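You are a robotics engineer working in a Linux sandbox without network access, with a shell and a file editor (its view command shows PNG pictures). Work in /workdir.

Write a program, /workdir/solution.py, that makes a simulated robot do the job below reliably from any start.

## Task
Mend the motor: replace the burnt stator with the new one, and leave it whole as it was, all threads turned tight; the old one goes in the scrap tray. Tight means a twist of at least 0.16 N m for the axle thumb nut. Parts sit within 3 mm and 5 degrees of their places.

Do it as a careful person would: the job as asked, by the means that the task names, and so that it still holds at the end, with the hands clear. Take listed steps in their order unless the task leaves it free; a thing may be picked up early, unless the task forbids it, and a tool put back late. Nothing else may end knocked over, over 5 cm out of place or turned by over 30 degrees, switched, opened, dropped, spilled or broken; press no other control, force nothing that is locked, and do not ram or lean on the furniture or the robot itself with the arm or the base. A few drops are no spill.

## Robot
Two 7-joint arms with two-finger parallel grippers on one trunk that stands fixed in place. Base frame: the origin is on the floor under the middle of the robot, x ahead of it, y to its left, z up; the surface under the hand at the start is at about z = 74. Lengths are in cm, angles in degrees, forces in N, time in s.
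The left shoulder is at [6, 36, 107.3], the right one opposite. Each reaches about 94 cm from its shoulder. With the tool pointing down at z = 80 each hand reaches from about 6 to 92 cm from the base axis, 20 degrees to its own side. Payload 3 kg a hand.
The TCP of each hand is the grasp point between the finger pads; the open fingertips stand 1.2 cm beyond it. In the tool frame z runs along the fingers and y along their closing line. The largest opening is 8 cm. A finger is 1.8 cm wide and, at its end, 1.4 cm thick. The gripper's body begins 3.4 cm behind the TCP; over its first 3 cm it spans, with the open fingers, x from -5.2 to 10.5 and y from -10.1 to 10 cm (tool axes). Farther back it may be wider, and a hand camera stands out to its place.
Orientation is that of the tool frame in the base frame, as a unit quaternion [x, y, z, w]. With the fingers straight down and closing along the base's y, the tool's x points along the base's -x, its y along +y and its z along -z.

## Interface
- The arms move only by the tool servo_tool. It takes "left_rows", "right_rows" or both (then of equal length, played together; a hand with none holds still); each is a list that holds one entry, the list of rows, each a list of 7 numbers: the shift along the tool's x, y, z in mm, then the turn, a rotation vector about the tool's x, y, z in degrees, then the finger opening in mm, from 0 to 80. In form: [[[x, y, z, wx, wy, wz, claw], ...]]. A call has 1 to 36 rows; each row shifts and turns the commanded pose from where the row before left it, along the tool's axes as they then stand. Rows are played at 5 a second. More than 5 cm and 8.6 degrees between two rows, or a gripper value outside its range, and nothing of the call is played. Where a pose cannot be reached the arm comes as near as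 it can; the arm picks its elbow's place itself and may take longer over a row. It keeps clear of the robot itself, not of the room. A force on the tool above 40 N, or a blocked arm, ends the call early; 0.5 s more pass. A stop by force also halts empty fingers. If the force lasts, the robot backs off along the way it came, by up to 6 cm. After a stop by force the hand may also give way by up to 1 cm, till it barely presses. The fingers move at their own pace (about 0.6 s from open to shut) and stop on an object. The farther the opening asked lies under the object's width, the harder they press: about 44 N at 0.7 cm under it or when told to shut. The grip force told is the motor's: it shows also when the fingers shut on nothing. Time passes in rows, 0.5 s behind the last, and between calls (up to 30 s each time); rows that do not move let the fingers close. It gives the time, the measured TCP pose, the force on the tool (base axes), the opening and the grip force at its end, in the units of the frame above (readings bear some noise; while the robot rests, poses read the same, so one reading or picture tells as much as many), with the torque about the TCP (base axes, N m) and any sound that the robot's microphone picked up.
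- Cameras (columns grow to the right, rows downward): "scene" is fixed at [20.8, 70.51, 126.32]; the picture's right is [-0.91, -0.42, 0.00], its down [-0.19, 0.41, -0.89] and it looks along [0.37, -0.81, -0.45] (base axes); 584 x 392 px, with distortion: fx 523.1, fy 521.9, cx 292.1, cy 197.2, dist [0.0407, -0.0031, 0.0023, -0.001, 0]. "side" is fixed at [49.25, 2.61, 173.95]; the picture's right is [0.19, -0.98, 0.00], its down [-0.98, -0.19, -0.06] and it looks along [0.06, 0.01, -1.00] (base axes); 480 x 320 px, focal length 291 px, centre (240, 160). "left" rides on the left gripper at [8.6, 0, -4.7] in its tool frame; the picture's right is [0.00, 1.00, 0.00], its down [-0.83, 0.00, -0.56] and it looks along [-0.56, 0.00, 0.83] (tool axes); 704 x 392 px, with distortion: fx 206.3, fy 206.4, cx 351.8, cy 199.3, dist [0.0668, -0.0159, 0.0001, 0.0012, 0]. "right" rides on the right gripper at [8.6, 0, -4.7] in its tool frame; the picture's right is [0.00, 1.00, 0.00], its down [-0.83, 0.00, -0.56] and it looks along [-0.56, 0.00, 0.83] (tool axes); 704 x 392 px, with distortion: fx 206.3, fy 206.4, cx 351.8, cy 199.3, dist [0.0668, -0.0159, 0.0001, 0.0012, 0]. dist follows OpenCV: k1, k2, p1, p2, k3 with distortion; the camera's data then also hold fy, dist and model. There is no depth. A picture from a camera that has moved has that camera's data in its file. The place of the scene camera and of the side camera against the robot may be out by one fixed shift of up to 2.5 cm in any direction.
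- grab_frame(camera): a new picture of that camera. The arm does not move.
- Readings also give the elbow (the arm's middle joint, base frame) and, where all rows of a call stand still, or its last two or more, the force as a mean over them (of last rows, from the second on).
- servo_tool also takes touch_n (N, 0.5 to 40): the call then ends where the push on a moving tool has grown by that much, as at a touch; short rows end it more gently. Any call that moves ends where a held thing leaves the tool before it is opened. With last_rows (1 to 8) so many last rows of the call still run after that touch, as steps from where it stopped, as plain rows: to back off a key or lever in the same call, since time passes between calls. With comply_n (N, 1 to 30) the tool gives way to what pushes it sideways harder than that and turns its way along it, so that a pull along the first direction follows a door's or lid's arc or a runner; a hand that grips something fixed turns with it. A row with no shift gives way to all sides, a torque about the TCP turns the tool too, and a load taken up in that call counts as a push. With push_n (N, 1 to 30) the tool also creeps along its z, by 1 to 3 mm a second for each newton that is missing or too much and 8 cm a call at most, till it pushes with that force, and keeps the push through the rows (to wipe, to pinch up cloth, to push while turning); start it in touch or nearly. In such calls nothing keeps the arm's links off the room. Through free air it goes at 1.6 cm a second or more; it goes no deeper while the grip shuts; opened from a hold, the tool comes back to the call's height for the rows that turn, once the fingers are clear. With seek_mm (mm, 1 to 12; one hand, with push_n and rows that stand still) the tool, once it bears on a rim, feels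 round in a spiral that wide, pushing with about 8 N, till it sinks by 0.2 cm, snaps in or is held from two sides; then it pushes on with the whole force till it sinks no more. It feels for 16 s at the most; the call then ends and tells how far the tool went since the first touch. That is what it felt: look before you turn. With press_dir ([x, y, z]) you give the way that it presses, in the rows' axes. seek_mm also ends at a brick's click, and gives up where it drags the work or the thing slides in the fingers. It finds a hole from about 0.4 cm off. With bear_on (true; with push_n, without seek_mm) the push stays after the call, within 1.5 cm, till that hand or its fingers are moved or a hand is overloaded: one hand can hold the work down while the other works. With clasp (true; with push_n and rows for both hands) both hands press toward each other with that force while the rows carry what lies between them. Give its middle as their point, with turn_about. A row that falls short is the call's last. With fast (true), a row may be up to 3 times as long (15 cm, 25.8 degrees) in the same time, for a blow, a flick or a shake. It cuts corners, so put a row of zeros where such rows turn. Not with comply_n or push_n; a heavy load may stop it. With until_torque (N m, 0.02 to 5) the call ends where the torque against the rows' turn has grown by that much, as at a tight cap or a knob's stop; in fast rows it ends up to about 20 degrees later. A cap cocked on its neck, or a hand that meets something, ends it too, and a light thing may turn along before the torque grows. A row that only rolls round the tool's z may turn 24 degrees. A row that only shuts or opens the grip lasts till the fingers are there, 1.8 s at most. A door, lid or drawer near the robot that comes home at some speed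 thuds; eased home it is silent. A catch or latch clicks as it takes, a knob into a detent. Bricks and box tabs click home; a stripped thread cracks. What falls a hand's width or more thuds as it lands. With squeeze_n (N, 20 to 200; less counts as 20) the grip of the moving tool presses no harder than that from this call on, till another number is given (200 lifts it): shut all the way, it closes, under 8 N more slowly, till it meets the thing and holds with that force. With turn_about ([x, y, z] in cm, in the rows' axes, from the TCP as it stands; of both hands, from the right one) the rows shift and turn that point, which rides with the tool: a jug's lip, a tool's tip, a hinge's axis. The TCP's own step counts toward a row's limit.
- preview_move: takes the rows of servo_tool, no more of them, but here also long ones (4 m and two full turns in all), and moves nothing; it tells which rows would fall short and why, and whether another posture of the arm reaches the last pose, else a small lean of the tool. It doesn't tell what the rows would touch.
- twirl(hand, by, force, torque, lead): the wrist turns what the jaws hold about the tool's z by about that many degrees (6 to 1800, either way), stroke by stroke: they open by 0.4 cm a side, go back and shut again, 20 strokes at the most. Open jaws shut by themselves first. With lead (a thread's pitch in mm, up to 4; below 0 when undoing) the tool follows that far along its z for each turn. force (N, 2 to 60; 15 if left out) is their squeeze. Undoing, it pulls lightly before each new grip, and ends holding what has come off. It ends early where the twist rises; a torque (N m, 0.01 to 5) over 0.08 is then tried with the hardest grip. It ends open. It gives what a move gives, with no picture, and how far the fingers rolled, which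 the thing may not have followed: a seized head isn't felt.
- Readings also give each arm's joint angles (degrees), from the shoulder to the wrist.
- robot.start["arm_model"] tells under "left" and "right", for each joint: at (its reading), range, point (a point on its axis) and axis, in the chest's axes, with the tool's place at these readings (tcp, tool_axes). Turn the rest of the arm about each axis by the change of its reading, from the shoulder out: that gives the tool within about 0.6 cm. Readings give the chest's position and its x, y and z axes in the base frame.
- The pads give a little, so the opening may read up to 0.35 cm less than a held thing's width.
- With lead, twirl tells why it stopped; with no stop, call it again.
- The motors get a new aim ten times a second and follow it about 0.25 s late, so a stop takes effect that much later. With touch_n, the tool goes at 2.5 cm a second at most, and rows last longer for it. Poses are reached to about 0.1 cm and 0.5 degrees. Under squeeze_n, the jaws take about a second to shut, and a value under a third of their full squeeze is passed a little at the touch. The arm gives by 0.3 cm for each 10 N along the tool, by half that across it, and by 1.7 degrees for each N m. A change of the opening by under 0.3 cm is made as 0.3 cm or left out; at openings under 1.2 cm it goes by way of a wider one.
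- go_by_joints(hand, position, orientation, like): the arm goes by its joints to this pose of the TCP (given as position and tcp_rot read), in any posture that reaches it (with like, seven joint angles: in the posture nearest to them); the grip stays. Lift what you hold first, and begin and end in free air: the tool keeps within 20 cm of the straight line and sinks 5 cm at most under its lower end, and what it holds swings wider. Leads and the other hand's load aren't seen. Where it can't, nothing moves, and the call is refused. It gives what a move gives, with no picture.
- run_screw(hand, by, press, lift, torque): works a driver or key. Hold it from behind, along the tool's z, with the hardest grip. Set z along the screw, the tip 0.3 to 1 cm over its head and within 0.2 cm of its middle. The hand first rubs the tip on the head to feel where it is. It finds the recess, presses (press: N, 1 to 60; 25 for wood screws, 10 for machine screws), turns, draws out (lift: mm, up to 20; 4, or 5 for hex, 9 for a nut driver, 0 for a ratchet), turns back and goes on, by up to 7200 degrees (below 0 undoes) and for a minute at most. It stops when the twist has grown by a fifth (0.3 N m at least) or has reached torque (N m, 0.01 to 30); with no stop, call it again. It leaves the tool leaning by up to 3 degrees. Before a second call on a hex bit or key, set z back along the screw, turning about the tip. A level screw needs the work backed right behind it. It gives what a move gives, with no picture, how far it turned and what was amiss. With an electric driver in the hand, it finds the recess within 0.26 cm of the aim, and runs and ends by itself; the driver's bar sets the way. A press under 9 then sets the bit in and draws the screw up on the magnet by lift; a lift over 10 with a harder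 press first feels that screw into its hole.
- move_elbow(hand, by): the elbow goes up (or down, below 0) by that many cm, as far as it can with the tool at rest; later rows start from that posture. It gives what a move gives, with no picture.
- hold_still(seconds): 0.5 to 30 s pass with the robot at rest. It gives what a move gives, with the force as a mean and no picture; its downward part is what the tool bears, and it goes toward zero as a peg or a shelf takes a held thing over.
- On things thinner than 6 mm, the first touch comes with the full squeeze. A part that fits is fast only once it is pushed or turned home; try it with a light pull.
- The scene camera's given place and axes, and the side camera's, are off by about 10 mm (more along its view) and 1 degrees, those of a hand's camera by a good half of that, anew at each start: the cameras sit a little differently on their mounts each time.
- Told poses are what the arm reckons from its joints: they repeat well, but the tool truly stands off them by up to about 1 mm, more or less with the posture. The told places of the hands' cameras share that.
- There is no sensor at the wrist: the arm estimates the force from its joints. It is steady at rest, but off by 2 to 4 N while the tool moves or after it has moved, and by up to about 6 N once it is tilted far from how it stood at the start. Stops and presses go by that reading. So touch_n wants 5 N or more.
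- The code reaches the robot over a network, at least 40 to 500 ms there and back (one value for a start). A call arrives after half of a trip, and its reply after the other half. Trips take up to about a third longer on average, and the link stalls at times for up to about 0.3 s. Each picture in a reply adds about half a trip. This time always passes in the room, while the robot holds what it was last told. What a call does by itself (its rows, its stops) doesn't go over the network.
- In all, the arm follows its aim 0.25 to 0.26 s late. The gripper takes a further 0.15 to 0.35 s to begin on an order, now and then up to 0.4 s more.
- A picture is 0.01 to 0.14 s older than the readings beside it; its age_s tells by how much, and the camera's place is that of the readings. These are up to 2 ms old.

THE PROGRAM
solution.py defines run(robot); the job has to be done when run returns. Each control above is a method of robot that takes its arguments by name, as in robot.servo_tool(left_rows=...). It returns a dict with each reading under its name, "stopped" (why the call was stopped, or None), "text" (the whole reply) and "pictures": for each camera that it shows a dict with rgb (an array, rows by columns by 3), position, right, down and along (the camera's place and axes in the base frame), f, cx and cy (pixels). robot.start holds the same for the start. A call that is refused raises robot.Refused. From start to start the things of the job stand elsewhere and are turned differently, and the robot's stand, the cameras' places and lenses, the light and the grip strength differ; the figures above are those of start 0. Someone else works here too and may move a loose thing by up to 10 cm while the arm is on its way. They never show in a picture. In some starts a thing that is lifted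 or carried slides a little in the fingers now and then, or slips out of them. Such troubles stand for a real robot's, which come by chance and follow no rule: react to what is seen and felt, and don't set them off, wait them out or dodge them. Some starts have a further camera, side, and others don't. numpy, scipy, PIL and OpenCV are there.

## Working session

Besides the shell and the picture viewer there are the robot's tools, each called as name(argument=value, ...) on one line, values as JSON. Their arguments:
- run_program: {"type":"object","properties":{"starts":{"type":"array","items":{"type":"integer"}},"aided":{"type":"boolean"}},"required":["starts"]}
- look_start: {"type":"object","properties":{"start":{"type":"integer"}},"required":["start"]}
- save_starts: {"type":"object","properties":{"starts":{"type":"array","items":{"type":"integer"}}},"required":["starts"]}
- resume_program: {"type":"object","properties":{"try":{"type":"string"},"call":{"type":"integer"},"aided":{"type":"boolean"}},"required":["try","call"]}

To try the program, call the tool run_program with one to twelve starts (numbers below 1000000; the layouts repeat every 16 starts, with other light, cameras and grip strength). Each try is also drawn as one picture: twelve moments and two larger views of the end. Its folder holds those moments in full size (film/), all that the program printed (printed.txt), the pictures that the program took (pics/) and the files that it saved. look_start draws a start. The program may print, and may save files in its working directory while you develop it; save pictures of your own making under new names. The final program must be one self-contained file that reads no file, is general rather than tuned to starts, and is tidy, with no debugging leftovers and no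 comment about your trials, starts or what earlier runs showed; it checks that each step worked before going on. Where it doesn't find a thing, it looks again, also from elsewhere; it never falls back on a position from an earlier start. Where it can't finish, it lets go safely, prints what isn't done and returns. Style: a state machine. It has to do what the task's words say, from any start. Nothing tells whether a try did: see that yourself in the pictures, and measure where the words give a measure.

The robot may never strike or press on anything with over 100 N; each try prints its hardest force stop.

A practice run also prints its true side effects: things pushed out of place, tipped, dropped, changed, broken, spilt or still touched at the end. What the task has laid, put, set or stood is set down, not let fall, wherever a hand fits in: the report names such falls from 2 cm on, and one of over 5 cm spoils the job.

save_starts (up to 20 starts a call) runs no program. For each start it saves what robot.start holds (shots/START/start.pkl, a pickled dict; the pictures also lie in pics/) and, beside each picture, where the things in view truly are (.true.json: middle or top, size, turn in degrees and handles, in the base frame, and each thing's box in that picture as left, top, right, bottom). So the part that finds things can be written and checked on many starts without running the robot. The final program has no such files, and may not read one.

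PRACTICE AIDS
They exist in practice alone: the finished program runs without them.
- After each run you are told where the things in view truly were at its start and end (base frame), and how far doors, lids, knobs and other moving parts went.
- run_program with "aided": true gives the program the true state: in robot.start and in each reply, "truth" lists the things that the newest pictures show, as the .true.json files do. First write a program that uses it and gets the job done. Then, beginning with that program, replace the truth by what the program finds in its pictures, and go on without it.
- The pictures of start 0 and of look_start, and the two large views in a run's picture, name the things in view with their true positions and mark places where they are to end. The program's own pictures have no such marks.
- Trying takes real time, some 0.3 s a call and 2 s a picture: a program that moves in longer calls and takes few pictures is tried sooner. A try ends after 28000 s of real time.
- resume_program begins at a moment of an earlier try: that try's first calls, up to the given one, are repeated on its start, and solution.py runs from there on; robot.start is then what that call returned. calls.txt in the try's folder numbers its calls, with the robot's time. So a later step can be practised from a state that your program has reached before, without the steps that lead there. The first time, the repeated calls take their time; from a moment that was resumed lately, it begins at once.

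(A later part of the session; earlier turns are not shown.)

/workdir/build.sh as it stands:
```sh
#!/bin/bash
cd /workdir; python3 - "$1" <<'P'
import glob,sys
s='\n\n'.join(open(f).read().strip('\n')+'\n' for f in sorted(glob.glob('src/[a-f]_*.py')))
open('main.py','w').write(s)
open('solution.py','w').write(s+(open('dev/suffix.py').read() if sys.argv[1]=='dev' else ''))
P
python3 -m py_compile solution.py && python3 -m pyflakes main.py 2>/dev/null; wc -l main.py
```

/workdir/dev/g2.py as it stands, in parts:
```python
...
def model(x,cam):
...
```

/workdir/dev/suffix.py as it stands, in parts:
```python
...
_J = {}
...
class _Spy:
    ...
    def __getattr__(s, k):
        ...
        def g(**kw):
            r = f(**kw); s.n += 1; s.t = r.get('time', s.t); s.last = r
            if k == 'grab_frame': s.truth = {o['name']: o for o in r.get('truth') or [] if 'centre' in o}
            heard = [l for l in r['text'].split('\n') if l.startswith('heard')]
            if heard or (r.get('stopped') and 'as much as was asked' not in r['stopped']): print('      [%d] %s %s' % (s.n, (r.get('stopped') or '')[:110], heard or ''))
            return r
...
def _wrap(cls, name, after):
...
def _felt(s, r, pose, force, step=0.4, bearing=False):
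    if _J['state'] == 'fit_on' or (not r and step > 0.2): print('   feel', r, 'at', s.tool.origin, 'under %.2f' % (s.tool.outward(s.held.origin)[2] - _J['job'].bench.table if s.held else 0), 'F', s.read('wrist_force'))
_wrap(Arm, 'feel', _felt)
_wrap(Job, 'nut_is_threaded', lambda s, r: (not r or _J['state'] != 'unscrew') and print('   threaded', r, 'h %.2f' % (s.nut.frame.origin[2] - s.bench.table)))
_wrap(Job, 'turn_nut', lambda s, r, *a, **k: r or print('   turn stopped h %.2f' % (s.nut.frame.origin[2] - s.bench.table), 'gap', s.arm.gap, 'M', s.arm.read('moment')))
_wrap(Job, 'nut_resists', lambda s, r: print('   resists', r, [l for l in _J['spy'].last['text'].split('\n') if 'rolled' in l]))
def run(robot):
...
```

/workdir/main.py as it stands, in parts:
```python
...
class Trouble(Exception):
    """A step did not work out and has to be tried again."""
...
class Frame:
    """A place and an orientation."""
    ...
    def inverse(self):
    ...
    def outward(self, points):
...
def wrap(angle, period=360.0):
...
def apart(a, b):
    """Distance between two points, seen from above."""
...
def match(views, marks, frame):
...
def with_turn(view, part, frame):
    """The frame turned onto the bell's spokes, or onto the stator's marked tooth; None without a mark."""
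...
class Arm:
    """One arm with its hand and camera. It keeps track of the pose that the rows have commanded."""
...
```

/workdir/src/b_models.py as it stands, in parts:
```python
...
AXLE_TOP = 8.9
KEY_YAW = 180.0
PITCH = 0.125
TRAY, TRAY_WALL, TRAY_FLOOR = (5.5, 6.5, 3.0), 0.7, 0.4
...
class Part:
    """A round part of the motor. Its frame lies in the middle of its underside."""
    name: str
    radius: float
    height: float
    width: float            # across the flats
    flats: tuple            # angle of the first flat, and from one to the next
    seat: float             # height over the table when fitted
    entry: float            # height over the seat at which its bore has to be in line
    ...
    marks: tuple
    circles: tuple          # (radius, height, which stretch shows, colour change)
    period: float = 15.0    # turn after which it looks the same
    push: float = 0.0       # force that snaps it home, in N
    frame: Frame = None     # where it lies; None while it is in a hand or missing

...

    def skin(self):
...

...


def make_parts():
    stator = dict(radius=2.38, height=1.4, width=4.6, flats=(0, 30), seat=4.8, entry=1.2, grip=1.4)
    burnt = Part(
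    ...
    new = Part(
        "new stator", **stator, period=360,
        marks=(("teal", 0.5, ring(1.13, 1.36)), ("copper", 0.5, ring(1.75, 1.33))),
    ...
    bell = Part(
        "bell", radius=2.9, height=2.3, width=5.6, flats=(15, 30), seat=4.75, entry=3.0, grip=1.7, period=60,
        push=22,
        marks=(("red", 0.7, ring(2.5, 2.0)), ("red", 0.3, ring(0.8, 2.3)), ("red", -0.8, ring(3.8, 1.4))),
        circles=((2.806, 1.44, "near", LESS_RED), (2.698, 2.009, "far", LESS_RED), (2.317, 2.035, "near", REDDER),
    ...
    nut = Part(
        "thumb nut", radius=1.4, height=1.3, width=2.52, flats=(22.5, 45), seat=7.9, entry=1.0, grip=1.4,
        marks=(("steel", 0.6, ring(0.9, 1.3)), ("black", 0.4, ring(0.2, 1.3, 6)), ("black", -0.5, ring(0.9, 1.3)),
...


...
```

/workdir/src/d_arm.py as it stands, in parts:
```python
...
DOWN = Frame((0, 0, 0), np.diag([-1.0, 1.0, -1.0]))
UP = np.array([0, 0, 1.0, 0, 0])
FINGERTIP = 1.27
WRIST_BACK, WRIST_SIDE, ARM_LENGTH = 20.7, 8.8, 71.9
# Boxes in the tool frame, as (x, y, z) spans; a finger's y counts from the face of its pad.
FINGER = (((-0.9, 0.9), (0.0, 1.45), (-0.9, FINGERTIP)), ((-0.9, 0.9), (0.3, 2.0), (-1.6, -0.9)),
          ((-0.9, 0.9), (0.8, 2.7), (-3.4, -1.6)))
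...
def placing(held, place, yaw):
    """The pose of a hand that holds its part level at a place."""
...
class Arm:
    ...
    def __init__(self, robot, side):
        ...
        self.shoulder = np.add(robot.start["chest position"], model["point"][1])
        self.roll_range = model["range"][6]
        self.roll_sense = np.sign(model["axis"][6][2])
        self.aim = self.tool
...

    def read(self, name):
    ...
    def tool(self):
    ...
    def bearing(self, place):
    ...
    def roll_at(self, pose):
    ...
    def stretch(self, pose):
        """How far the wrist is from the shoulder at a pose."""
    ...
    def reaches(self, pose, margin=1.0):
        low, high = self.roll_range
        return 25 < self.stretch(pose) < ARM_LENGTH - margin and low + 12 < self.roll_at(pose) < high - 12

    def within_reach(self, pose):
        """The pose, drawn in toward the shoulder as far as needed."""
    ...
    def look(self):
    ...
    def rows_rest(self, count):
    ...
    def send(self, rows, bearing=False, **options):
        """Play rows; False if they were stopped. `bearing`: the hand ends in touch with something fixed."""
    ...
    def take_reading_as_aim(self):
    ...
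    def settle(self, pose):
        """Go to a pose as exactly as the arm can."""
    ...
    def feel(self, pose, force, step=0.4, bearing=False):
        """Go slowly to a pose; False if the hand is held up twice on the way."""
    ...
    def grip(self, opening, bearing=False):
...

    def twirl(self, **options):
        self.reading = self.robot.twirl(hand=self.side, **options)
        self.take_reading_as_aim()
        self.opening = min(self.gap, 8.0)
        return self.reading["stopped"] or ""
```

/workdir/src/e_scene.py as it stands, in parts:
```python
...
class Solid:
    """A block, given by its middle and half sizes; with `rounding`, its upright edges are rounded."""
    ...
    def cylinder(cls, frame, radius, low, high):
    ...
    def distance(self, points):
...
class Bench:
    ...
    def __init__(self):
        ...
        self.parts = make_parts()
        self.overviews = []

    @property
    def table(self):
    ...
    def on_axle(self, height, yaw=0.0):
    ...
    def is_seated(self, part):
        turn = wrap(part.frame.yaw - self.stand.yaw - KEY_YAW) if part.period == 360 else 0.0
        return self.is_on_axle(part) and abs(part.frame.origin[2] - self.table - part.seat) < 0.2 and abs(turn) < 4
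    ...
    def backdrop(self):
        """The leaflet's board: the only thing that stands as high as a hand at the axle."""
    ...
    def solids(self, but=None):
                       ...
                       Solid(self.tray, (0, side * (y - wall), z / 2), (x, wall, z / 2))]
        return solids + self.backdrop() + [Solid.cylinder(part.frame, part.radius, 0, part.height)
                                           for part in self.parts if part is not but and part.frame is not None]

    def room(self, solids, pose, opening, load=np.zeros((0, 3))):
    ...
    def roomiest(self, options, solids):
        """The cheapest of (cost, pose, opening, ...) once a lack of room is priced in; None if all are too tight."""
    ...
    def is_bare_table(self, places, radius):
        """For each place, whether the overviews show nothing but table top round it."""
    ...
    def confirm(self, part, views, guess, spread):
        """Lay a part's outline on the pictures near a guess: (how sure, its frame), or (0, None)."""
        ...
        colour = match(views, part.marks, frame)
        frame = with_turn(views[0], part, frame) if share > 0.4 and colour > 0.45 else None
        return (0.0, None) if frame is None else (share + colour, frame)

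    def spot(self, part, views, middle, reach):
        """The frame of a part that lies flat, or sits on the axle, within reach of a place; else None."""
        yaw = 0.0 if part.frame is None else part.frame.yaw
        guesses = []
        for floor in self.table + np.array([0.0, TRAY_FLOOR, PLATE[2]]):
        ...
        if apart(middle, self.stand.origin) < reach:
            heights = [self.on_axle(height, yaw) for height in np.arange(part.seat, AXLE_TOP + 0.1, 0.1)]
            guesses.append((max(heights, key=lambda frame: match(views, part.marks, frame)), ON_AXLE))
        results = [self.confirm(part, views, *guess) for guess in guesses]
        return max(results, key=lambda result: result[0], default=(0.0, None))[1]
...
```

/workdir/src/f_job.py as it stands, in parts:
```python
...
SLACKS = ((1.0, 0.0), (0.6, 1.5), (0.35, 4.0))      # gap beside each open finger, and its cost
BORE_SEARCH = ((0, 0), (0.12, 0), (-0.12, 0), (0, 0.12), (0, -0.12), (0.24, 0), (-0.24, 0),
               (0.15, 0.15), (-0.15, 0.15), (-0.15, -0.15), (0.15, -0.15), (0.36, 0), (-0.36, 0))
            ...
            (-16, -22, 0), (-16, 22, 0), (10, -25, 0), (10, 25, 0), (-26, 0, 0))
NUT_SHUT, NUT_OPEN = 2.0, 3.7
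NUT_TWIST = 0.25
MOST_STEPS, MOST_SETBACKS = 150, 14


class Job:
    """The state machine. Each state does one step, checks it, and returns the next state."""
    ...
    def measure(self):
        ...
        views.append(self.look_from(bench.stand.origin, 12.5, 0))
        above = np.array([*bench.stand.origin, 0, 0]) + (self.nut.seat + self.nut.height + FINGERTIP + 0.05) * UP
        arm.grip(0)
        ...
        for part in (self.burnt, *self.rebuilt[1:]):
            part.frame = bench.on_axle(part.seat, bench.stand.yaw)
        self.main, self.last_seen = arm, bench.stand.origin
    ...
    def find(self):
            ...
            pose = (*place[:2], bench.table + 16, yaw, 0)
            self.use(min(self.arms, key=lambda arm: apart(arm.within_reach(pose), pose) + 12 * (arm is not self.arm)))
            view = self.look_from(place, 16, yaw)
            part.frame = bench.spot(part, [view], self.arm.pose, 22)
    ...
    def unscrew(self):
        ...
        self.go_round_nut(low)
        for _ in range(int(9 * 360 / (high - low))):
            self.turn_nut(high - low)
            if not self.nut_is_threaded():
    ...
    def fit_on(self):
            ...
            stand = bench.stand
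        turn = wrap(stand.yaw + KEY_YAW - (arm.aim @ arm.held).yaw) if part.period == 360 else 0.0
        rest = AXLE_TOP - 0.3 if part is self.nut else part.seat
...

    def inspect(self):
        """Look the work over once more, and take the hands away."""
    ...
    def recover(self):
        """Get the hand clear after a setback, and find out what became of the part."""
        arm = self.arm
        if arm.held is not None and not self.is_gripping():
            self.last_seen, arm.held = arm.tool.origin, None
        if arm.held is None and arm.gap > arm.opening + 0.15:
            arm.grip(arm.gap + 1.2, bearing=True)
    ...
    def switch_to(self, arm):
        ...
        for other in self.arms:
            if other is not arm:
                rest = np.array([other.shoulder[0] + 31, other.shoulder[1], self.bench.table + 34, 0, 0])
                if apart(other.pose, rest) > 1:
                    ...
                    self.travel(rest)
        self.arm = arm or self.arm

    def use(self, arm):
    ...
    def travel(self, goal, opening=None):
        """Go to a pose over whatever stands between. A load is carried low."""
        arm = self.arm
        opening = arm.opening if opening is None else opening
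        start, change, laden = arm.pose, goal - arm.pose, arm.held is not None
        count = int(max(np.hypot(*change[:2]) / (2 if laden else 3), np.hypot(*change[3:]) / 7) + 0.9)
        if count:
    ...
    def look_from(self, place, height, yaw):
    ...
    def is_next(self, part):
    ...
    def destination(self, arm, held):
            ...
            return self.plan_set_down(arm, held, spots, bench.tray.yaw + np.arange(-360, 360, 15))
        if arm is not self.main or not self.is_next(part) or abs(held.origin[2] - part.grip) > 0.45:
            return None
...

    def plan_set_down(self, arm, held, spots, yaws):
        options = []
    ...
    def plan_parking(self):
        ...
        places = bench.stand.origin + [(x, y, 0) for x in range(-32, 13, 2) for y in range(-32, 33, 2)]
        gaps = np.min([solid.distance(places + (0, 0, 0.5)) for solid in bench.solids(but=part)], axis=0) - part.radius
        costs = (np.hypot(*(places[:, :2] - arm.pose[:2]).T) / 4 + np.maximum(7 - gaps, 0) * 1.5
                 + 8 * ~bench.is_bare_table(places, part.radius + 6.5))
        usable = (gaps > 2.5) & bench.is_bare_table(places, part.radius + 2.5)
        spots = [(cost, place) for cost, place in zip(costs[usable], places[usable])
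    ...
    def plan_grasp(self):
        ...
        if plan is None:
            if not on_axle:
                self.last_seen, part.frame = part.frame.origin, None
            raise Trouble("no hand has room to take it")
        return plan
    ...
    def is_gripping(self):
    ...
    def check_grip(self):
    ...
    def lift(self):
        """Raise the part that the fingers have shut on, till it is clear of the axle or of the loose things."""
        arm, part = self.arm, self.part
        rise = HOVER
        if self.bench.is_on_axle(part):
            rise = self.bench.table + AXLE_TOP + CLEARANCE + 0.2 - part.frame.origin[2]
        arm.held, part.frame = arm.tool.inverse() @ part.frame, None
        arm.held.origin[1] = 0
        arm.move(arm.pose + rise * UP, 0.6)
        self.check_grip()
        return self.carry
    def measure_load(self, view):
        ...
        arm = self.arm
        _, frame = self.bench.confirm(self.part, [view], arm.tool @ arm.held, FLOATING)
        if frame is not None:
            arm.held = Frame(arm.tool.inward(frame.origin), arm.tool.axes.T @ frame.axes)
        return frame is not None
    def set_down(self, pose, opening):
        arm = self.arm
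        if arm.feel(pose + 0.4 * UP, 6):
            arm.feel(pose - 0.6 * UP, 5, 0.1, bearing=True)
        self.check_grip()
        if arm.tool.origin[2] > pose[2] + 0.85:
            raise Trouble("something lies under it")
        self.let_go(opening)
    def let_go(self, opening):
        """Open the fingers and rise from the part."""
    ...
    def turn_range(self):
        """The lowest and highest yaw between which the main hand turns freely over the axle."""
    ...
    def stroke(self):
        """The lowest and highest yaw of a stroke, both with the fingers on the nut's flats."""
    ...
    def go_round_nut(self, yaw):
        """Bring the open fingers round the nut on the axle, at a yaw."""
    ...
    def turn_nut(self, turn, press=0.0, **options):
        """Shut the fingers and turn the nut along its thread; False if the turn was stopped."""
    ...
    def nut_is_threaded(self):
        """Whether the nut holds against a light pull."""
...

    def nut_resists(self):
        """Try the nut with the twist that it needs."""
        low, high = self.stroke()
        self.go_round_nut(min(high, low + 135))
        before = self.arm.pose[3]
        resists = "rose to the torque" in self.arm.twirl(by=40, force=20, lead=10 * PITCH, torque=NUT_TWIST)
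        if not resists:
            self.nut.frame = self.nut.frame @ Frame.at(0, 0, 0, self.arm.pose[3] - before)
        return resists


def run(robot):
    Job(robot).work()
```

```bash
cd /workdir; python3 - <<'P'
def sub(path, pairs):
    s=open(path).read()
    for a,b in pairs:
        assert s.count(a)==1,(path,s.count(a),a[:70])
        s=s.replace(a,b)
    open(path,'w').write(s)

sub('src/b_models.py',[
('KEY_YAW = 180.0\n',''),
('''    period: float = 15.0    # turn after which it looks the same
    push: float = 0.0       # force that snaps it home, in N
''','''    play: float = 0.0       # how far over its seat it may stick
    period: float = 15.0    # turn after which it looks the same
    home: float = 0.0       # its turn against the stand when fitted
    push: float = 8.0       # force that takes it to its seat, in N
'''),
('seat=4.8, entry=1.2, grip=1.4)','seat=4.8, entry=1.2, grip=1.4, play=1.3)'),
('"new stator", **stator, period=360,','"new stator", **stator, period=360, home=180,'),
('''seat=4.75, entry=3.0, grip=1.7, period=60,
        push=22,
''','''seat=4.75, entry=3.0, grip=1.7, play=3.0,
        period=60, home=30, push=26,
'''),
('seat=7.9, entry=1.0, grip=1.4,','seat=7.9, entry=1.0, grip=1.4, play=1.0,'),
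])

sub('src/d_arm.py',[
('WRIST_BACK, WRIST_SIDE, ARM_LENGTH = 20.7, 8.8, 71.9\n','WRIST_BACK, WRIST_SIDE, ARM_LENGTH = 20.7, 8.8, 71.9\nREST, KEEP_OFF = (31.0, 0.0, 0.5), 27.0     # where a hand waits, from its shoulder; how far the other one stays\n'),
('''        self.roll_range = model["range"][6]
''','''        self.rest = np.array([*(self.shoulder + REST), 0, 0])
        self.roll_range = model["range"][6]
'''),
('''        return 25 < self.stretch(pose) < ARM_LENGTH - margin and low + 12 < self.roll_at(pose) < high - 12
''','''        return (25 < self.stretch(pose) < ARM_LENGTH - margin and low + 12 < self.roll_at(pose) < high - 12
                and apart(pose, self.rest[:2] * (1, -1)) > KEEP_OFF)
'''),
('''    def twirl(self, **options):
        self.reading = self.robot.twirl(hand=self.side, **options)
        self.take_reading_as_aim()
        self.opening = min(self.gap, 8.0)
        return self.reading["stopped"] or ""
''','''    def seek(self, force):
        """Feel round for the hole under the hand, and push into it."""
        self.send(self.rows_rest(3), bearing=True, push_n=force, seek_mm=4)
        self.take_reading_as_aim()

    def tuck_elbow(self):
        """Raise an elbow that has drifted sideways, where walls may be."""
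        elbow = np.array(self.read("elbow"))
        if apart(elbow, self.shoulder) * abs(np.sin(np.radians(self.bearing(elbow) - self.bearing(self.pose)))) > 14:
            self.reading = self.robot.move_elbow(hand=self.side, by=10)
            self.take_reading_as_aim()
'''),
])

sub('src/e_scene.py',[
('''        self.overviews = []
''','''        self.overviews = []
        self.clutter = []       # solids that were felt but not seen
'''),
('self.stand.yaw - KEY_YAW)','self.stand.yaw - part.home)'),
('''        return solids + self.backdrop() + [Solid.cylinder(part.frame, part.radius, 0, part.height)
                                           for part in self.parts if part is not but and part.frame is not None]
''','''        solids += [Solid.cylinder(part.frame, part.radius, 0, part.height)
                   for part in self.parts if part is not but and part.frame is not None]
        return solids + self.backdrop() + self.clutter
'''),
('''        frame = with_turn(views[0], part, frame) if share > 0.4 and colour > 0.45 else None
''','''        frame = with_turn(views[0], part, frame) if (share > 0.4 or spread is FIXED) and colour > 0.45 else None
'''),
('''        yaw = 0.0 if part.frame is None else part.frame.yaw
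''','''        yaw = self.stand.yaw + part.home if part.frame is None else part.frame.yaw
'''),
('''            heights = [self.on_axle(height, yaw) for height in np.arange(part.seat, AXLE_TOP + 0.1, 0.1)]
            guesses.append((max(heights, key=lambda frame: match(views, part.marks, frame)), ON_AXLE))
''','''            frames = [self.on_axle(part.seat + rise, yaw) for rise in np.arange(0, part.play + 0.05, 0.1)]
            best = max(frames, key=lambda frame: match(views, part.marks, frame))
            guesses.append((best, ON_AXLE if part.play else FIXED))
'''),
])

s=open('src/f_job.py').read()
def between(a,b,new):
    global s
    i=s.index(a); j=s.index(b,i); s=s[:i]+new+s[j:]
def rep(a,b):
    global s
    assert s.count(a)==1,(s.count(a),a[:70]); s=s.replace(a,b)
between('BORE_SEARCH =','SURVEYS','')
rep('''NUT_SHUT, NUT_OPEN = 2.0, 3.7
NUT_TWIST = 0.25
''','''NUT_SHUT, NUT_OPEN = 2.0, 3.7
NUT_REST = 8.62         # height at which the nut rests on the start of the thread
NUT_TWIST = 0.28        # N m; the task asks for 0.16
MOST_TURNS = 11
''')
rep('+ FINGERTIP + 0.05) * UP','+ FINGERTIP) * UP')
rep('part.frame = bench.on_axle(part.seat, bench.stand.yaw)','part.frame = bench.on_axle(part.seat, bench.stand.yaw + part.home)')
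between('            self.use(min(self.arms, key=lambda arm: apart(arm.within_reach(pose), pose)','            view = self.look_from(place, 16, yaw)',
'''            arms = [arm for arm in self.arms if arm.reaches(arm.within_reach(pose), 0)]
            if not arms:
                continue
            self.use(min(arms, key=lambda arm: apart(arm.within_reach(pose), pose) + 12 * (arm is not self.arm)))
''')
rep('''        for _ in range(int(9 * 360 / (high - low))):
            self.turn_nut(high - low)''','''        for _ in range(int(MOST_TURNS * 360 / (high - low))):
            self.turn_nut(high - low)''')
between('        turn = wrap(stand.yaw + KEY_YAW','    def inspect(self):','''        turn = wrap(stand.yaw + part.home - (arm.aim @ arm.held).yaw) if part.period == 360 else 0.0
        rest = NUT_REST if part is self.nut else part.seat
        for tweak in (0, 2.5, -2.5):
            seated = placing(arm.held, stand.origin + (0, 0, rest), pose[3] + turn + tweak)
            arm.settle(seated + (part.seat + part.entry + 0.3 - rest) * UP)
            arm.seek(part.push)
            self.check_grip()
            if arm.tool.origin[2] - seated[2] < 0.2:
                break
        else:
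            raise Trouble("it does not go over the axle")
        if part is self.nut:
            return self.start_thread
        self.let_go(opening)
        part.frame = bench.spot(part, [arm.look()], bench.stand.origin, 1)
        return self.choose

    def start_thread(self):
        """Give the nut, which rests on the axle's tip, its first turn."""
        arm, nut = self.arm, self.nut
        nut.frame = self.bench.on_axle(NUT_REST, (arm.tool @ arm.held).yaw)
        self.turn_nut(self.turn_range()[0] - arm.pose[3], press=0.12)
        if not self.nut_is_threaded():
            raise Trouble("its thread does not take")
        arm.held = None
        arm.grip(NUT_OPEN, bearing=True)
        return self.choose

    def screw_down(self):
        """Run the nut down stroke by stroke, till it bears a measured twist."""
        arm, bench, nut = self.use(self.main), self.bench, self.nut
        turns = 0
        while not self.tight:
            if turns > MOST_TURNS:
                raise Trouble("it does not get tight")
            low, high = self.stroke()
            self.go_round_nut(high)
            free = self.turn_nut(low - high, press=0.08, until_torque=NUT_TWIST)
            arm.grip(NUT_OPEN, bearing=True)
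            turns += max(high - arm.pose[3], 45) / 360
            if not free or nut.frame.origin[2] < bench.table + nut.seat + 0.01:
                self.tight = self.nut_resists()
        self.let_go(NUT_OPEN)
        nut.frame = bench.spot(nut, [arm.look()], bench.stand.origin, 1)
        if nut.frame is None:
            raise Trouble("it is not to be seen on the axle")
        return self.choose if bench.is_seated(nut) else self.unscrew

''')
between('''        arm = self.arm
        if arm.held is not None and not self.is_gripping():''','        if arm.held is None and arm.gap > arm.opening','''        arm, part = self.arm, self.part
        if arm.held is not None and not self.is_gripping():
            self.last_seen, arm.held = arm.tool.origin, None
        elif part.frame is not None:
            self.last_seen = part.frame.origin
        part.frame = None
        self.tight &= part is not self.nut
''')
between('''            if other is not arm:
                rest = np.array''','        self.arm = arm or self.arm','''            if other is not arm and apart(other.pose, other.rest) > 1:
                self.arm = other
                self.travel(other.rest)
''')
rep('''        opening = arm.opening if opening is None else opening
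        start, change''','''        opening = arm.opening if opening is None else opening
        arm.tuck_elbow()
        start, change''')
between('''        if arm is not self.main or not self.is_next(part) or''','    def plan_set_down','''        if arm is not self.main or not self.is_next(part):
            return None
        seat = bench.on_axle(part.seat, bench.stand.yaw + part.home)
        home = (seat @ held.inverse() @ DOWN).yaw
        yaws = self.turn_range()[1:] if part is self.nut else home + np.arange(-360, 361, part.period)
        poses = [placing(held, seat.origin, yaw) for yaw in yaws]
        return bench.roomiest([((abs(pose[3]) + 2 * abs(wrap(pose[3] - home))) / 60, pose, part.width + 1.6)
                               for pose in poses if abs(pose[4]) < 3 and arm.reaches(pose, 0.2)], bench.backdrop())

''')
between('''        gaps = np.min([solid.distance(places''','        usable = (gaps > 2.5)','''        ways = np.linspace((*arm.pose[:2], bench.table), places, 10) + (0, 0, 0.5)
        gaps = np.min([solid.distance(ways.reshape(-1, 3)) for solid in bench.solids(but=part)], axis=0)
        gaps = gaps.reshape(10, -1) - part.radius
        over_things, gaps = (gaps < 1.5).mean(axis=0), gaps[-1]
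        costs = (np.hypot(*(places[:, :2] - arm.pose[:2]).T) * (0.25 + 0.5 * over_things)
                 + np.maximum(7 - gaps, 0) * 1.5 + 8 * ~bench.is_bare_table(places, part.radius + 6.5))
''')
rep('''            if not on_axle:
                self.last_seen, part.frame = part.frame.origin, None
            raise Trouble("no hand''','''            raise Trouble("no hand''')
rep('''        _, frame = self.bench.confirm(self.part, [view], arm.tool @ arm.held, FLOATING)
        if frame is not None:
''','''        guess = arm.tool @ arm.held
        _, frame = self.bench.confirm(self.part, [view], guess, FLOATING)
        if frame is not None and abs(frame.origin[2] - guess.origin[2]) < 0.15:
            _, frame = self.bench.confirm(self.part, [view], guess, SLIDING)
        if frame is not None:
''')
rep('''        if arm.feel(pose + 0.4 * UP, 6):
            arm.feel(pose - 0.6 * UP, 5, 0.1, bearing=True)
        self.check_grip()
        if arm.tool.origin[2] > pose[2] + 0.85:
            raise''','''        if arm.feel(pose + 1.1 * UP, 6):
            arm.feel(pose - 0.6 * UP, 5, 0.14, bearing=True)
        self.check_grip()
        if arm.tool.origin[2] > pose[2] + 1.4:
            self.bench.clutter.append(Solid.cylinder(Frame.at(*pose[:2], self.bench.table), 3, 0, 2.5))
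            raise''')
between('    def nut_resists(self):','def run(robot):','''    def nut_resists(self):
        """Turn the nut on in small steps; whether two of them meet the twist that it needs."""
        arm = self.arm
        self.go_round_nut(self.stroke()[1])
        idle, twists = arm.read("moment")[2], [0.0]
        while len(twists) < 16 and sorted(twists)[-2:][0] < NUT_TWIST:
            self.turn_nut(-4)
            twists.append(arm.read("moment")[2] - idle)
        arm.grip(NUT_OPEN, bearing=True)
        return sorted(twists)[-2] >= NUT_TWIST


''')
open('src/f_job.py','w').write(s)
P
grep -n "KEY_YAW" src/*.py; sed -n '/def turn_nut/,/return done/p' src/f_job.py
```

```text
    def turn_nut(self, turn, press=0.0, **options):
        """Shut the fingers and turn the nut along its thread; False if the turn was stopped."""
        arm, nut = self.arm, self.nut
        before = arm.pose[3]
        rows = arm.rows_grip(NUT_SHUT) + arm.rows_to(arm.pose - press * UP)
        done = arm.send(rows + arm.rows_round(nut.frame.origin, turn, PITCH * turn / 360), True, **options)
        self.check_grip()
        turn = arm.pose[3] - before
        height = max(nut.seat, nut.frame.origin[2] - self.bench.table + PITCH * turn / 360)
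        nut.frame = self.bench.on_axle(height, nut.frame.yaw + turn)
        return done
```

```bash
cd /workdir; python3 - <<'P'
s=open('src/f_job.py').read()
a=s.index('        idle, twists = arm.read'); b=s.index('def run(robot)')
s=s[:a]+'''        idle, borne = arm.read("moment")[2], 0
        for _ in range(15):
            self.turn_nut(-4)
            borne += arm.read("moment")[2] - idle >= NUT_TWIST
            if borne == 2:
                break
        arm.grip(NUT_OPEN, bearing=True)
        return borne == 2


'''+s[b:]
open('src/f_job.py','w').write(s)
s=open('src/b_models.py').read()
s=s.replace('seat=4.75, entry=3.0,','seat=4.7, entry=3.05,')
open('src/b_models.py','w').write(s)

s=open('dev/suffix.py').read()
s=s.replace("_J = {}\n","""_J = {}
import builtins as _b
_log = open('log.txt', 'w')
def print(*a):
    _b.print(*a, file=_log, flush=True)
    if str(a[0]).startswith(('Setback', 'NOT DONE', 'END', 'Could', 'The motor')): _b.print(str(a[0])[:70])
""")
s=s.replace("'as much as was asked' not in r['stopped'])","'as much as was asked' not in r['stopped'] and 'it sank and' not in r['stopped'])")
a=s.index("_wrap(Job, 'nut_resists'"); b=s.index("def run(robot)")
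s=s[:a]+"""_wrap(Job, 'nut_resists', lambda s, r: print('   resists', r))
_tn = Job.turn_nut
def turn_nut(self, turn, *a, **k):
    r = _tn(self, turn, *a, **k)
    if abs(turn) < 5: print('     step M %.2f gap %.2f F %.0f' % (self.arm.read('moment')[2], self.arm.gap, self.arm.read('grasp_force')))
    return r
Job.turn_nut = turn_nut
_wrap(Arm, 'seek', lambda s, r, f: print('   seek', s.tool.origin, 'under %.2f' % (s.tool.outward(s.held.origin)[2] - _J['job'].bench.table), [l[-24:] for l in s.reading['text'].split('\\n') if 'first touch' in l]))
_te = Arm.tuck_elbow
def tuck_elbow(self):
    e = np.array(self.read('elbow')); off = apart(e, self.shoulder) * np.sin(np.radians(self.bearing(e) - self.bearing(self.pose)))
    _te(self)
    if abs(off) > 9: print('   elbow', self.side, '%.0f' % off, e, '->', self.read('elbow'))
Arm.tuck_elbow = tuck_elbow
"""+s[b:]
s=s.replace("if _J['state'] == 'fit_on' or (not r and step > 0.2)","if not r and step > 0.2")
s=s.replace("print('   turn stopped h","print('   turn stopped h")
open('dev/suffix.py','w').write(s)
P
./build.sh dev; rm -rf runs/00[2-9]_*/pics runs/011_*/pics; du -sh runs; df -h /workdir | tail -1
```

```text
1405 main.py
864M	runs
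/dev/vda        252G  3.1G   79G   4% /
```

run_program(starts=[1,3,8,11,13,15,9,6,28,32,42,53], aided=true)

```text
start 1: the program ran to its end; ended at 540 s after 288 calls; force stops 0; side effects: none; picture: runs/018_start1/film.png
truly, at the start (base frame, cm): new stator middle [56.7, -10.9, 74.7], turned -9.0 degrees; brass collar middle [70.5, -6.0, 81.5], turned -90.0 degrees; motor bell middle [70.5, -6.0, 79.9], turned -90.0 degrees; axle thumb nut middle [70.5, -6.0, 82.6], turned -90.0 degrees; burnt stator middle [70.5, -6.0, 79.5], turned -90.0 degrees; scrap tray top [72.0, 18.0, 74.4], turned -90.0 degrees; scrap tray middle [72.0, 18.0, 75.5], turned -90.0 degrees
truly, at the end (base frame, cm): new stator middle [70.5, -6.0, 79.5], turned -91.0 degrees; brass collar middle [70.5, -6.0, 81.5], turned -87.0 degrees; motor bell middle [70.5, -6.0, 79.9], turned -93.0 degrees; axle thumb nut middle [70.5, -6.0, 82.6], turned -58.0 degrees; burnt stator middle [72.5, 17.8, 75.1], turned -120.0 degrees; scrap tray top [72.0, 18.0, 74.4], turned -90.0 degrees
Setback in 'park' (thumb nut): it slipped from the fingers
Setback in 'pick' (collar): it slipped from the fingers
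Setback in 'pick' (collar): no hand has room to take it
The motor is mended: new stator in, nut tight, burnt stator in the tra
END calls 288 t 540 cpu 14

start 3: the program ran to its end; ended at 543 s after 317 calls; force stops 0; side effects: none; picture: runs/018_start3/film.png
truly, at the start (base frame, cm): new stator middle [70.8, -28.1, 74.7], turned 105.0 degrees; brass collar middle [65.5, -11.0, 81.5], turned -90.0 degrees; motor bell middle [65.5, -11.0, 79.9], turned -90.0 degrees; axle thumb nut middle [65.5, -11.0, 82.6], turned -90.0 degrees; burnt stator middle [65.5, -11.0, 79.5], turned -90.0 degrees; scrap tray top [67.0, 13.0, 74.4], turned -90.0 degrees; scrap tray middle [67.0, 13.0, 75.5], turned -90.0 degrees
truly, at the end (base frame, cm): new stator middle [65.5, -11.0, 79.5], turned -90.0 degrees; brass collar middle [65.5, -11.0, 81.5], turned -90.0 degrees; motor bell middle [65.5, -11.0, 79.9], turned -91.0 degrees; axle thumb nut middle [65.5, -11.0, 82.6], turned -82.0 degrees; burnt stator middle [67.3, 13.1, 75.1], turned -120.0 degrees; scrap tray top [67.0, 13.0, 74.4], turned -90.0 degrees
The motor is mended: new stator in, nut tight, burnt stator in the tra
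END calls 317 t 543 cpu 13

start 8: the program ran to its end; ended at 408 s after 200 calls; force stops 0; side effects: none; picture: runs/018_start8/film.png
truly, at the start (base frame, cm): new stator middle [83.8, -2.7, 74.7], turned -94.0 degrees; brass collar middle [75.5, -1.0, 81.5], turned -90.0 degrees; motor bell middle [75.5, -1.0, 79.9], turned -90.0 degrees; axle thumb nut middle [75.5, -1.0, 82.6], turned -90.0 degrees; burnt stator middle [75.5, -1.0, 79.5], turned -90.0 degrees; scrap tray top [77.0, 23.0, 74.4], turned -90.0 degrees; scrap tray middle [77.0, 23.0, 75.5], turned -90.0 degrees
truly, at the end (base frame, cm): new stator middle [83.8, -2.7, 74.7], turned -94.0 degrees; brass collar middle [59.5, -11.0, 74.4], turned -68.0 degrees; motor bell middle [59.5, 11.0, 75.1], turned -76.0 degrees; axle thumb nut middle [61.5, -1.1, 74.6], turned 158.0 degrees; burnt stator middle [77.5, 22.9, 75.1], turned -60.0 degrees; scrap tray top [77.0, 23.0, 74.4], turned -90.0 degrees
Setback in 'pick' (new stator): no hand has room to take it
Setback in 'pick' (new stator): no hand has room to take it
Setback in 'pick' (new stator): no hand has room to take it
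Setback in 'pick' (new stator): no hand has room to take it
Setback in 'pick' (new stator): no hand has room to take it
Setback in 'pick' (new stator): no hand has room to take it
Setback in 'pick' (new stator): no hand has room to take it
Setback in 'pick' (new stator): no hand has room to take it
Setback in 'pick' (new stator): no hand has room to take it
Setback in 'pick' (new stator): no hand has room to take it
Setback in 'pick' (new stator): no hand has room to take it
Setback in 'pick' (new stator): no hand has room to take it
Setback in 'pick' (new stator): no hand has room to take it
Setback in 'pick' (new stator): no hand has room to take it
Setback in 'pick' (new stator): no hand has room to take it
NOT DONE:
END calls 200 t 408 cpu 20

start 11: the program ran to its end; ended at 662 s after 379 calls; force stops 0; side effects: none; picture: runs/018_start11/film.png
truly, at the start (base frame, cm): new stator middle [69.6, -23.2, 74.7], turned -4.0 degrees; brass collar middle [75.5, -6.0, 81.5], turned -90.0 degrees; motor bell middle [75.5, -6.0, 79.9], turned -90.0 degrees; axle thumb nut middle [75.5, -6.0, 82.6], turned -90.0 degrees; burnt stator middle [75.5, -6.0, 79.5], turned -90.0 degrees; scrap tray top [77.0, 18.0, 74.4], turned -90.0 degrees; scrap tray middle [77.0, 18.0, 75.5], turned -90.0 degrees
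truly, at the end (base frame, cm): new stator middle [75.5, -6.0, 79.5], turned -89.0 degrees; brass collar middle [75.5, -6.0, 81.5], turned -154.0 degrees; motor bell middle [75.5, -6.0, 79.9], turned -154.0 degrees; axle thumb nut middle [75.5, -6.0, 82.6], turned -81.0 degrees; burnt stator middle [77.6, 17.9, 75.1], turned -60.0 degrees; scrap tray top [77.0, 18.0, 74.4], turned -90.0 degrees
Setback in 'pick' (burnt stator): it slipped from the fingers
Setback in 'screw_down' (thumb nut): the arm fell short of its pose
The motor is mended: new stator in, nut tight, burnt stator in the tra
END calls 379 t 662 cpu 16

start 13: the program ran to its end; ended at 604 s after 363 calls; force stops 0; side effects: none; picture: runs/018_start13/film.png
truly, at the start (base frame, cm): new stator middle [81.1, -25.2, 74.7], turned -98.0 degrees; brass collar middle [75.5, -6.0, 81.5], turned -90.0 degrees; motor bell middle [75.5, -6.0, 79.9], turned -90.0 degrees; axle thumb nut middle [75.5, -6.0, 82.6], turned -90.0 degrees; burnt stator middle [75.5, -6.0, 79.5], turned -90.0 degrees; scrap tray top [77.0, 18.0, 74.4], turned -90.0 degrees; scrap tray middle [77.0, 18.0, 75.5], turned -90.0 degrees
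truly, at the end (base frame, cm): new stator middle [75.5, -6.0, 79.5], turned -90.0 degrees; brass collar middle [75.5, -6.0, 81.5], turned -91.0 degrees; motor bell middle [75.5, -6.0, 79.9], turned -89.0 degrees; axle thumb nut middle [75.5, -6.0, 82.6], turned -80.0 degrees; burnt stator middle [77.2, 18.2, 75.1], turned -60.0 degrees; scrap tray top [77.0, 18.0, 74.4], turned -90.0 degrees
The motor is mended: new stator in, nut tight, burnt stator in the tra
END calls 363 t 604 cpu 17

start 15: the program ran to its end; ended at 620 s after 351 calls; force stops 0; side effects: none; picture: runs/018_start15/film.png
truly, at the start (base frame, cm): new stator middle [70.4, -36.4, 74.7], turned 102.0 degrees; brass collar middle [75.5, -11.0, 81.5], turned -90.0 degrees; motor bell middle [75.5, -11.0, 79.9], turned -90.0 degrees; axle thumb nut middle [75.5, -11.0, 82.6], turned -90.0 degrees; burnt stator middle [75.5, -11.0, 79.5], turned -90.0 degrees; scrap tray top [77.0, 13.0, 74.4], turned -90.0 degrees; scrap tray middle [77.0, 13.0, 75.5], turned -90.0 degrees
truly, at the end (base frame, cm): new stator middle [75.5, -11.0, 79.5], turned -91.0 degrees; brass collar middle [75.5, -11.0, 81.5], turned -146.0 degrees; motor bell middle [75.5, -11.0, 79.9], turned -100.0 degrees; axle thumb nut middle [75.5, -11.0, 82.6], turned -83.0 degrees; burnt stator middle [77.2, 12.8, 75.1], turned -120.0 degrees; scrap tray top [77.0, 13.0, 74.4], turned -90.0 degrees
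The motor is mended: new stator in, nut tight, burnt stator in the tra
END calls 351 t 620 cpu 14

start 9: the program ran to its end; ended at 573 s after 315 calls; force stops 0; side effects: none; picture: runs/018_start9/film.png
truly, at the start (base frame, cm): new stator middle [58.4, -15.5, 74.7], turned 78.0 degrees; brass collar middle [50.5, -11.0, 81.5], turned -90.0 degrees; motor bell middle [50.5, -11.0, 79.9], turned -90.0 degrees; axle thumb nut middle [50.5, -11.0, 82.6], turned -90.0 degrees; burnt stator middle [50.5, -11.0, 79.5], turned -90.0 degrees; scrap tray top [52.0, 13.0, 74.4], turned -90.0 degrees; scrap tray middle [52.0, 13.0, 75.5], turned -90.0 degrees; leaflet middle [79.7, -10.0, 87.3], turned -103.0 degrees
truly, at the end (base frame, cm): new stator middle [50.5, -11.0, 79.5], turned -90.0 degrees; brass collar middle [50.5, -11.0, 81.5], turned -179.0 degrees; motor bell middle [50.5, -11.0, 79.9], turned -99.0 degrees; axle thumb nut middle [50.5, -11.0, 82.6], turned -78.0 degrees; burnt stator middle [52.2, 12.8, 75.1], turned -61.0 degrees; scrap tray top [52.0, 13.0, 74.4], turned -90.0 degrees; scrap tray middle [52.0, 13.0, 75.5], turned -90.0 degrees
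Setback in 'pick' (bell): it slipped from the fingers
The motor is mended: new stator in, nut tight, burnt stator in the tra
END calls 315 t 573 cpu 13

start 6: the program ran to its end; ended at 615 s after 303 calls; force stops 0; side effects: none; picture: runs/018_start6/film.png
truly, at the start (base frame, cm): new stator middle [86.0, -23.6, 74.7], turned 30.0 degrees; brass collar middle [75.5, -6.0, 81.5], turned -90.0 degrees; motor bell middle [75.5, -6.0, 79.9], turned -90.0 degrees; axle thumb nut middle [75.5, -6.0, 82.6], turned -90.0 degrees; burnt stator middle [75.5, -6.0, 79.5], turned -90.0 degrees; scrap tray top [77.0, 18.0, 74.4], turned -90.0 degrees; scrap tray middle [77.0, 18.0, 75.5], turned -90.0 degrees
truly, at the end (base frame, cm): new stator middle [75.5, -6.0, 79.5], turned -91.0 degrees; brass collar middle [75.5, -6.0, 81.5], turned -89.0 degrees; motor bell middle [75.5, -6.0, 79.9], turned -89.0 degrees; axle thumb nut middle [75.5, -6.0, 82.6], turned -81.0 degrees; burnt stator middle [77.3, 18.1, 75.1], turned -60.0 degrees; scrap tray top [77.0, 18.0, 74.4], turned -90.0 degrees
The motor is mended: new stator in, nut tight, burnt stator in the tra
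END calls 303 t 615 cpu 16

start 28: the program ran to its end; ended at 642 s after 382 calls; force stops 0; side effects: none; picture: runs/018_start28/film.png
truly, at the start (base frame, cm): new stator middle [62.4, -28.9, 74.7], turned -126.0 degrees; brass collar middle [80.5, -11.0, 81.5], turned -90.0 degrees; motor bell middle [80.5, -11.0, 79.9], turned -90.0 degrees; axle thumb nut middle [80.5, -11.0, 82.6], turned -90.0 degrees; burnt stator middle [80.5, -11.0, 79.5], turned -90.0 degrees; scrap tray top [82.0, 13.0, 74.4], turned -90.0 degrees; scrap tray middle [82.0, 13.0, 75.5], turned -90.0 degrees
truly, at the end (base frame, cm): new stator middle [80.5, -11.0, 79.5], turned -90.0 degrees; brass collar middle [74.1, -7.1, 74.4], turned -81.0 degrees; motor bell middle [80.5, -11.0, 79.9], turned -92.0 degrees; axle thumb nut middle [66.4, -11.0, 74.6], turned 158.0 degrees; burnt stator middle [80.6, 13.1, 75.1], turned -91.0 degrees; scrap tray top [82.0, 13.0, 74.4], turned -90.0 degrees
Setback in 'park' (collar): it slipped from the fingers
NOT DONE:
END calls 382 t 642 cpu 41

start 32: the program ran to its end; ended at 579 s after 305 calls; force stops 0; side effects: none; picture: runs/018_start32/film.png
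truly, at the start (base frame, cm): new stator middle [47.9, -11.1, 74.7], turned 106.0 degrees; brass collar middle [65.5, -1.0, 81.5], turned -90.0 degrees; motor bell middle [65.5, -1.0, 79.9], turned -90.0 degrees; axle thumb nut middle [65.5, -1.0, 82.6], turned -90.0 degrees; burnt stator middle [65.5, -1.0, 79.5], turned -90.0 degrees; scrap tray top [67.0, 23.0, 74.4], turned -90.0 degrees; scrap tray middle [67.0, 23.0, 75.5], turned -90.0 degrees
truly, at the end (base frame, cm): new stator middle [65.5, -1.0, 79.5], turned -91.0 degrees; brass collar middle [65.5, -1.0, 81.5], turned -177.0 degrees; motor bell middle [65.5, -1.0, 79.9], turned -94.0 degrees; axle thumb nut middle [65.5, -1.0, 82.6], turned -78.0 degrees; burnt stator middle [67.6, 23.1, 75.1], turned -120.0 degrees; scrap tray top [67.0, 23.0, 74.4], turned -90.0 degrees
The motor is mended: new stator in, nut tight, burnt stator in the tra
END calls 305 t 579 cpu 17

start 42: the program ran to its end; ended at 546 s after 327 calls; force stops 0; side effects: none; picture: runs/018_start42/film.png
truly, at the start (base frame, cm): new stator middle [66.3, -18.0, 74.7], turned 164.0 degrees; brass collar middle [75.5, 4.0, 81.5], turned -90.0 degrees; motor bell middle [75.5, 4.0, 79.9], turned -90.0 degrees; axle thumb nut middle [75.5, 4.0, 82.6], turned -90.0 degrees; burnt stator middle [75.5, 4.0, 79.5], turned -90.0 degrees; scrap tray top [65.4, 4.5, 74.4], turned 89.0 degrees; scrap tray middle [65.4, 4.5, 75.5], turned 89.0 degrees
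truly, at the end (base frame, cm): new stator middle [75.5, 4.0, 79.5], turned -90.0 degrees; brass collar middle [75.5, 4.0, 81.5], turned -91.0 degrees; motor bell middle [75.5, 4.0, 79.9], turned -89.0 degrees; axle thumb nut middle [75.5, 4.0, 82.6], turned -34.0 degrees; burnt stator middle [65.4, 4.6, 75.1], turned -61.0 degrees; scrap tray top [65.4, 4.5, 74.4], turned 89.0 degrees
The motor is mended: new stator in, nut tight, burnt stator in the tra
END calls 327 t 546 cpu 15

start 53: the program ran to its end; ended at 574 s after 317 calls; force stops 0; side effects: none; picture: runs/018_start53/film.png
truly, at the start (base frame, cm): new stator middle [55.6, -14.8, 74.7], turned 10.0 degrees; brass collar middle [70.5, -1.0, 81.5], turned -90.0 degrees; motor bell middle [70.5, -1.0, 79.9], turned -90.0 degrees; axle thumb nut middle [70.5, -1.0, 82.6], turned -90.0 degrees; burnt stator middle [70.5, -1.0, 79.5], turned -90.0 degrees; scrap tray top [72.0, 23.0, 74.4], turned -90.0 degrees; scrap tray middle [72.0, 23.0, 75.5], turned -90.0 degrees; leaflet middle [96.1, 9.9, 87.3], turned -101.0 degrees
truly, at the end (base frame, cm): new stator middle [70.5, -1.0, 79.5], turned -92.0 degrees; brass collar middle [70.5, -1.0, 81.5], turned 163.0 degrees; motor bell middle [70.5, -1.0, 79.9], turned 163.0 degrees; axle thumb nut middle [70.5, -1.0, 82.6], turned -34.0 degrees; burnt stator middle [72.0, 23.0, 75.1], turned -121.0 degrees; scrap tray top [72.0, 23.0, 74.4], turned -90.0 degrees
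Setback in 'park' (thumb nut): it slipped from the fingers
Setback in 'fit_on' (new stator): it slipped from the fingers
Setback in 'fit_on' (collar): it slipped from the fingers
The motor is mended: new stator in, nut tight, burnt stator in the tra
END calls 317 t 574 cpu 14
```

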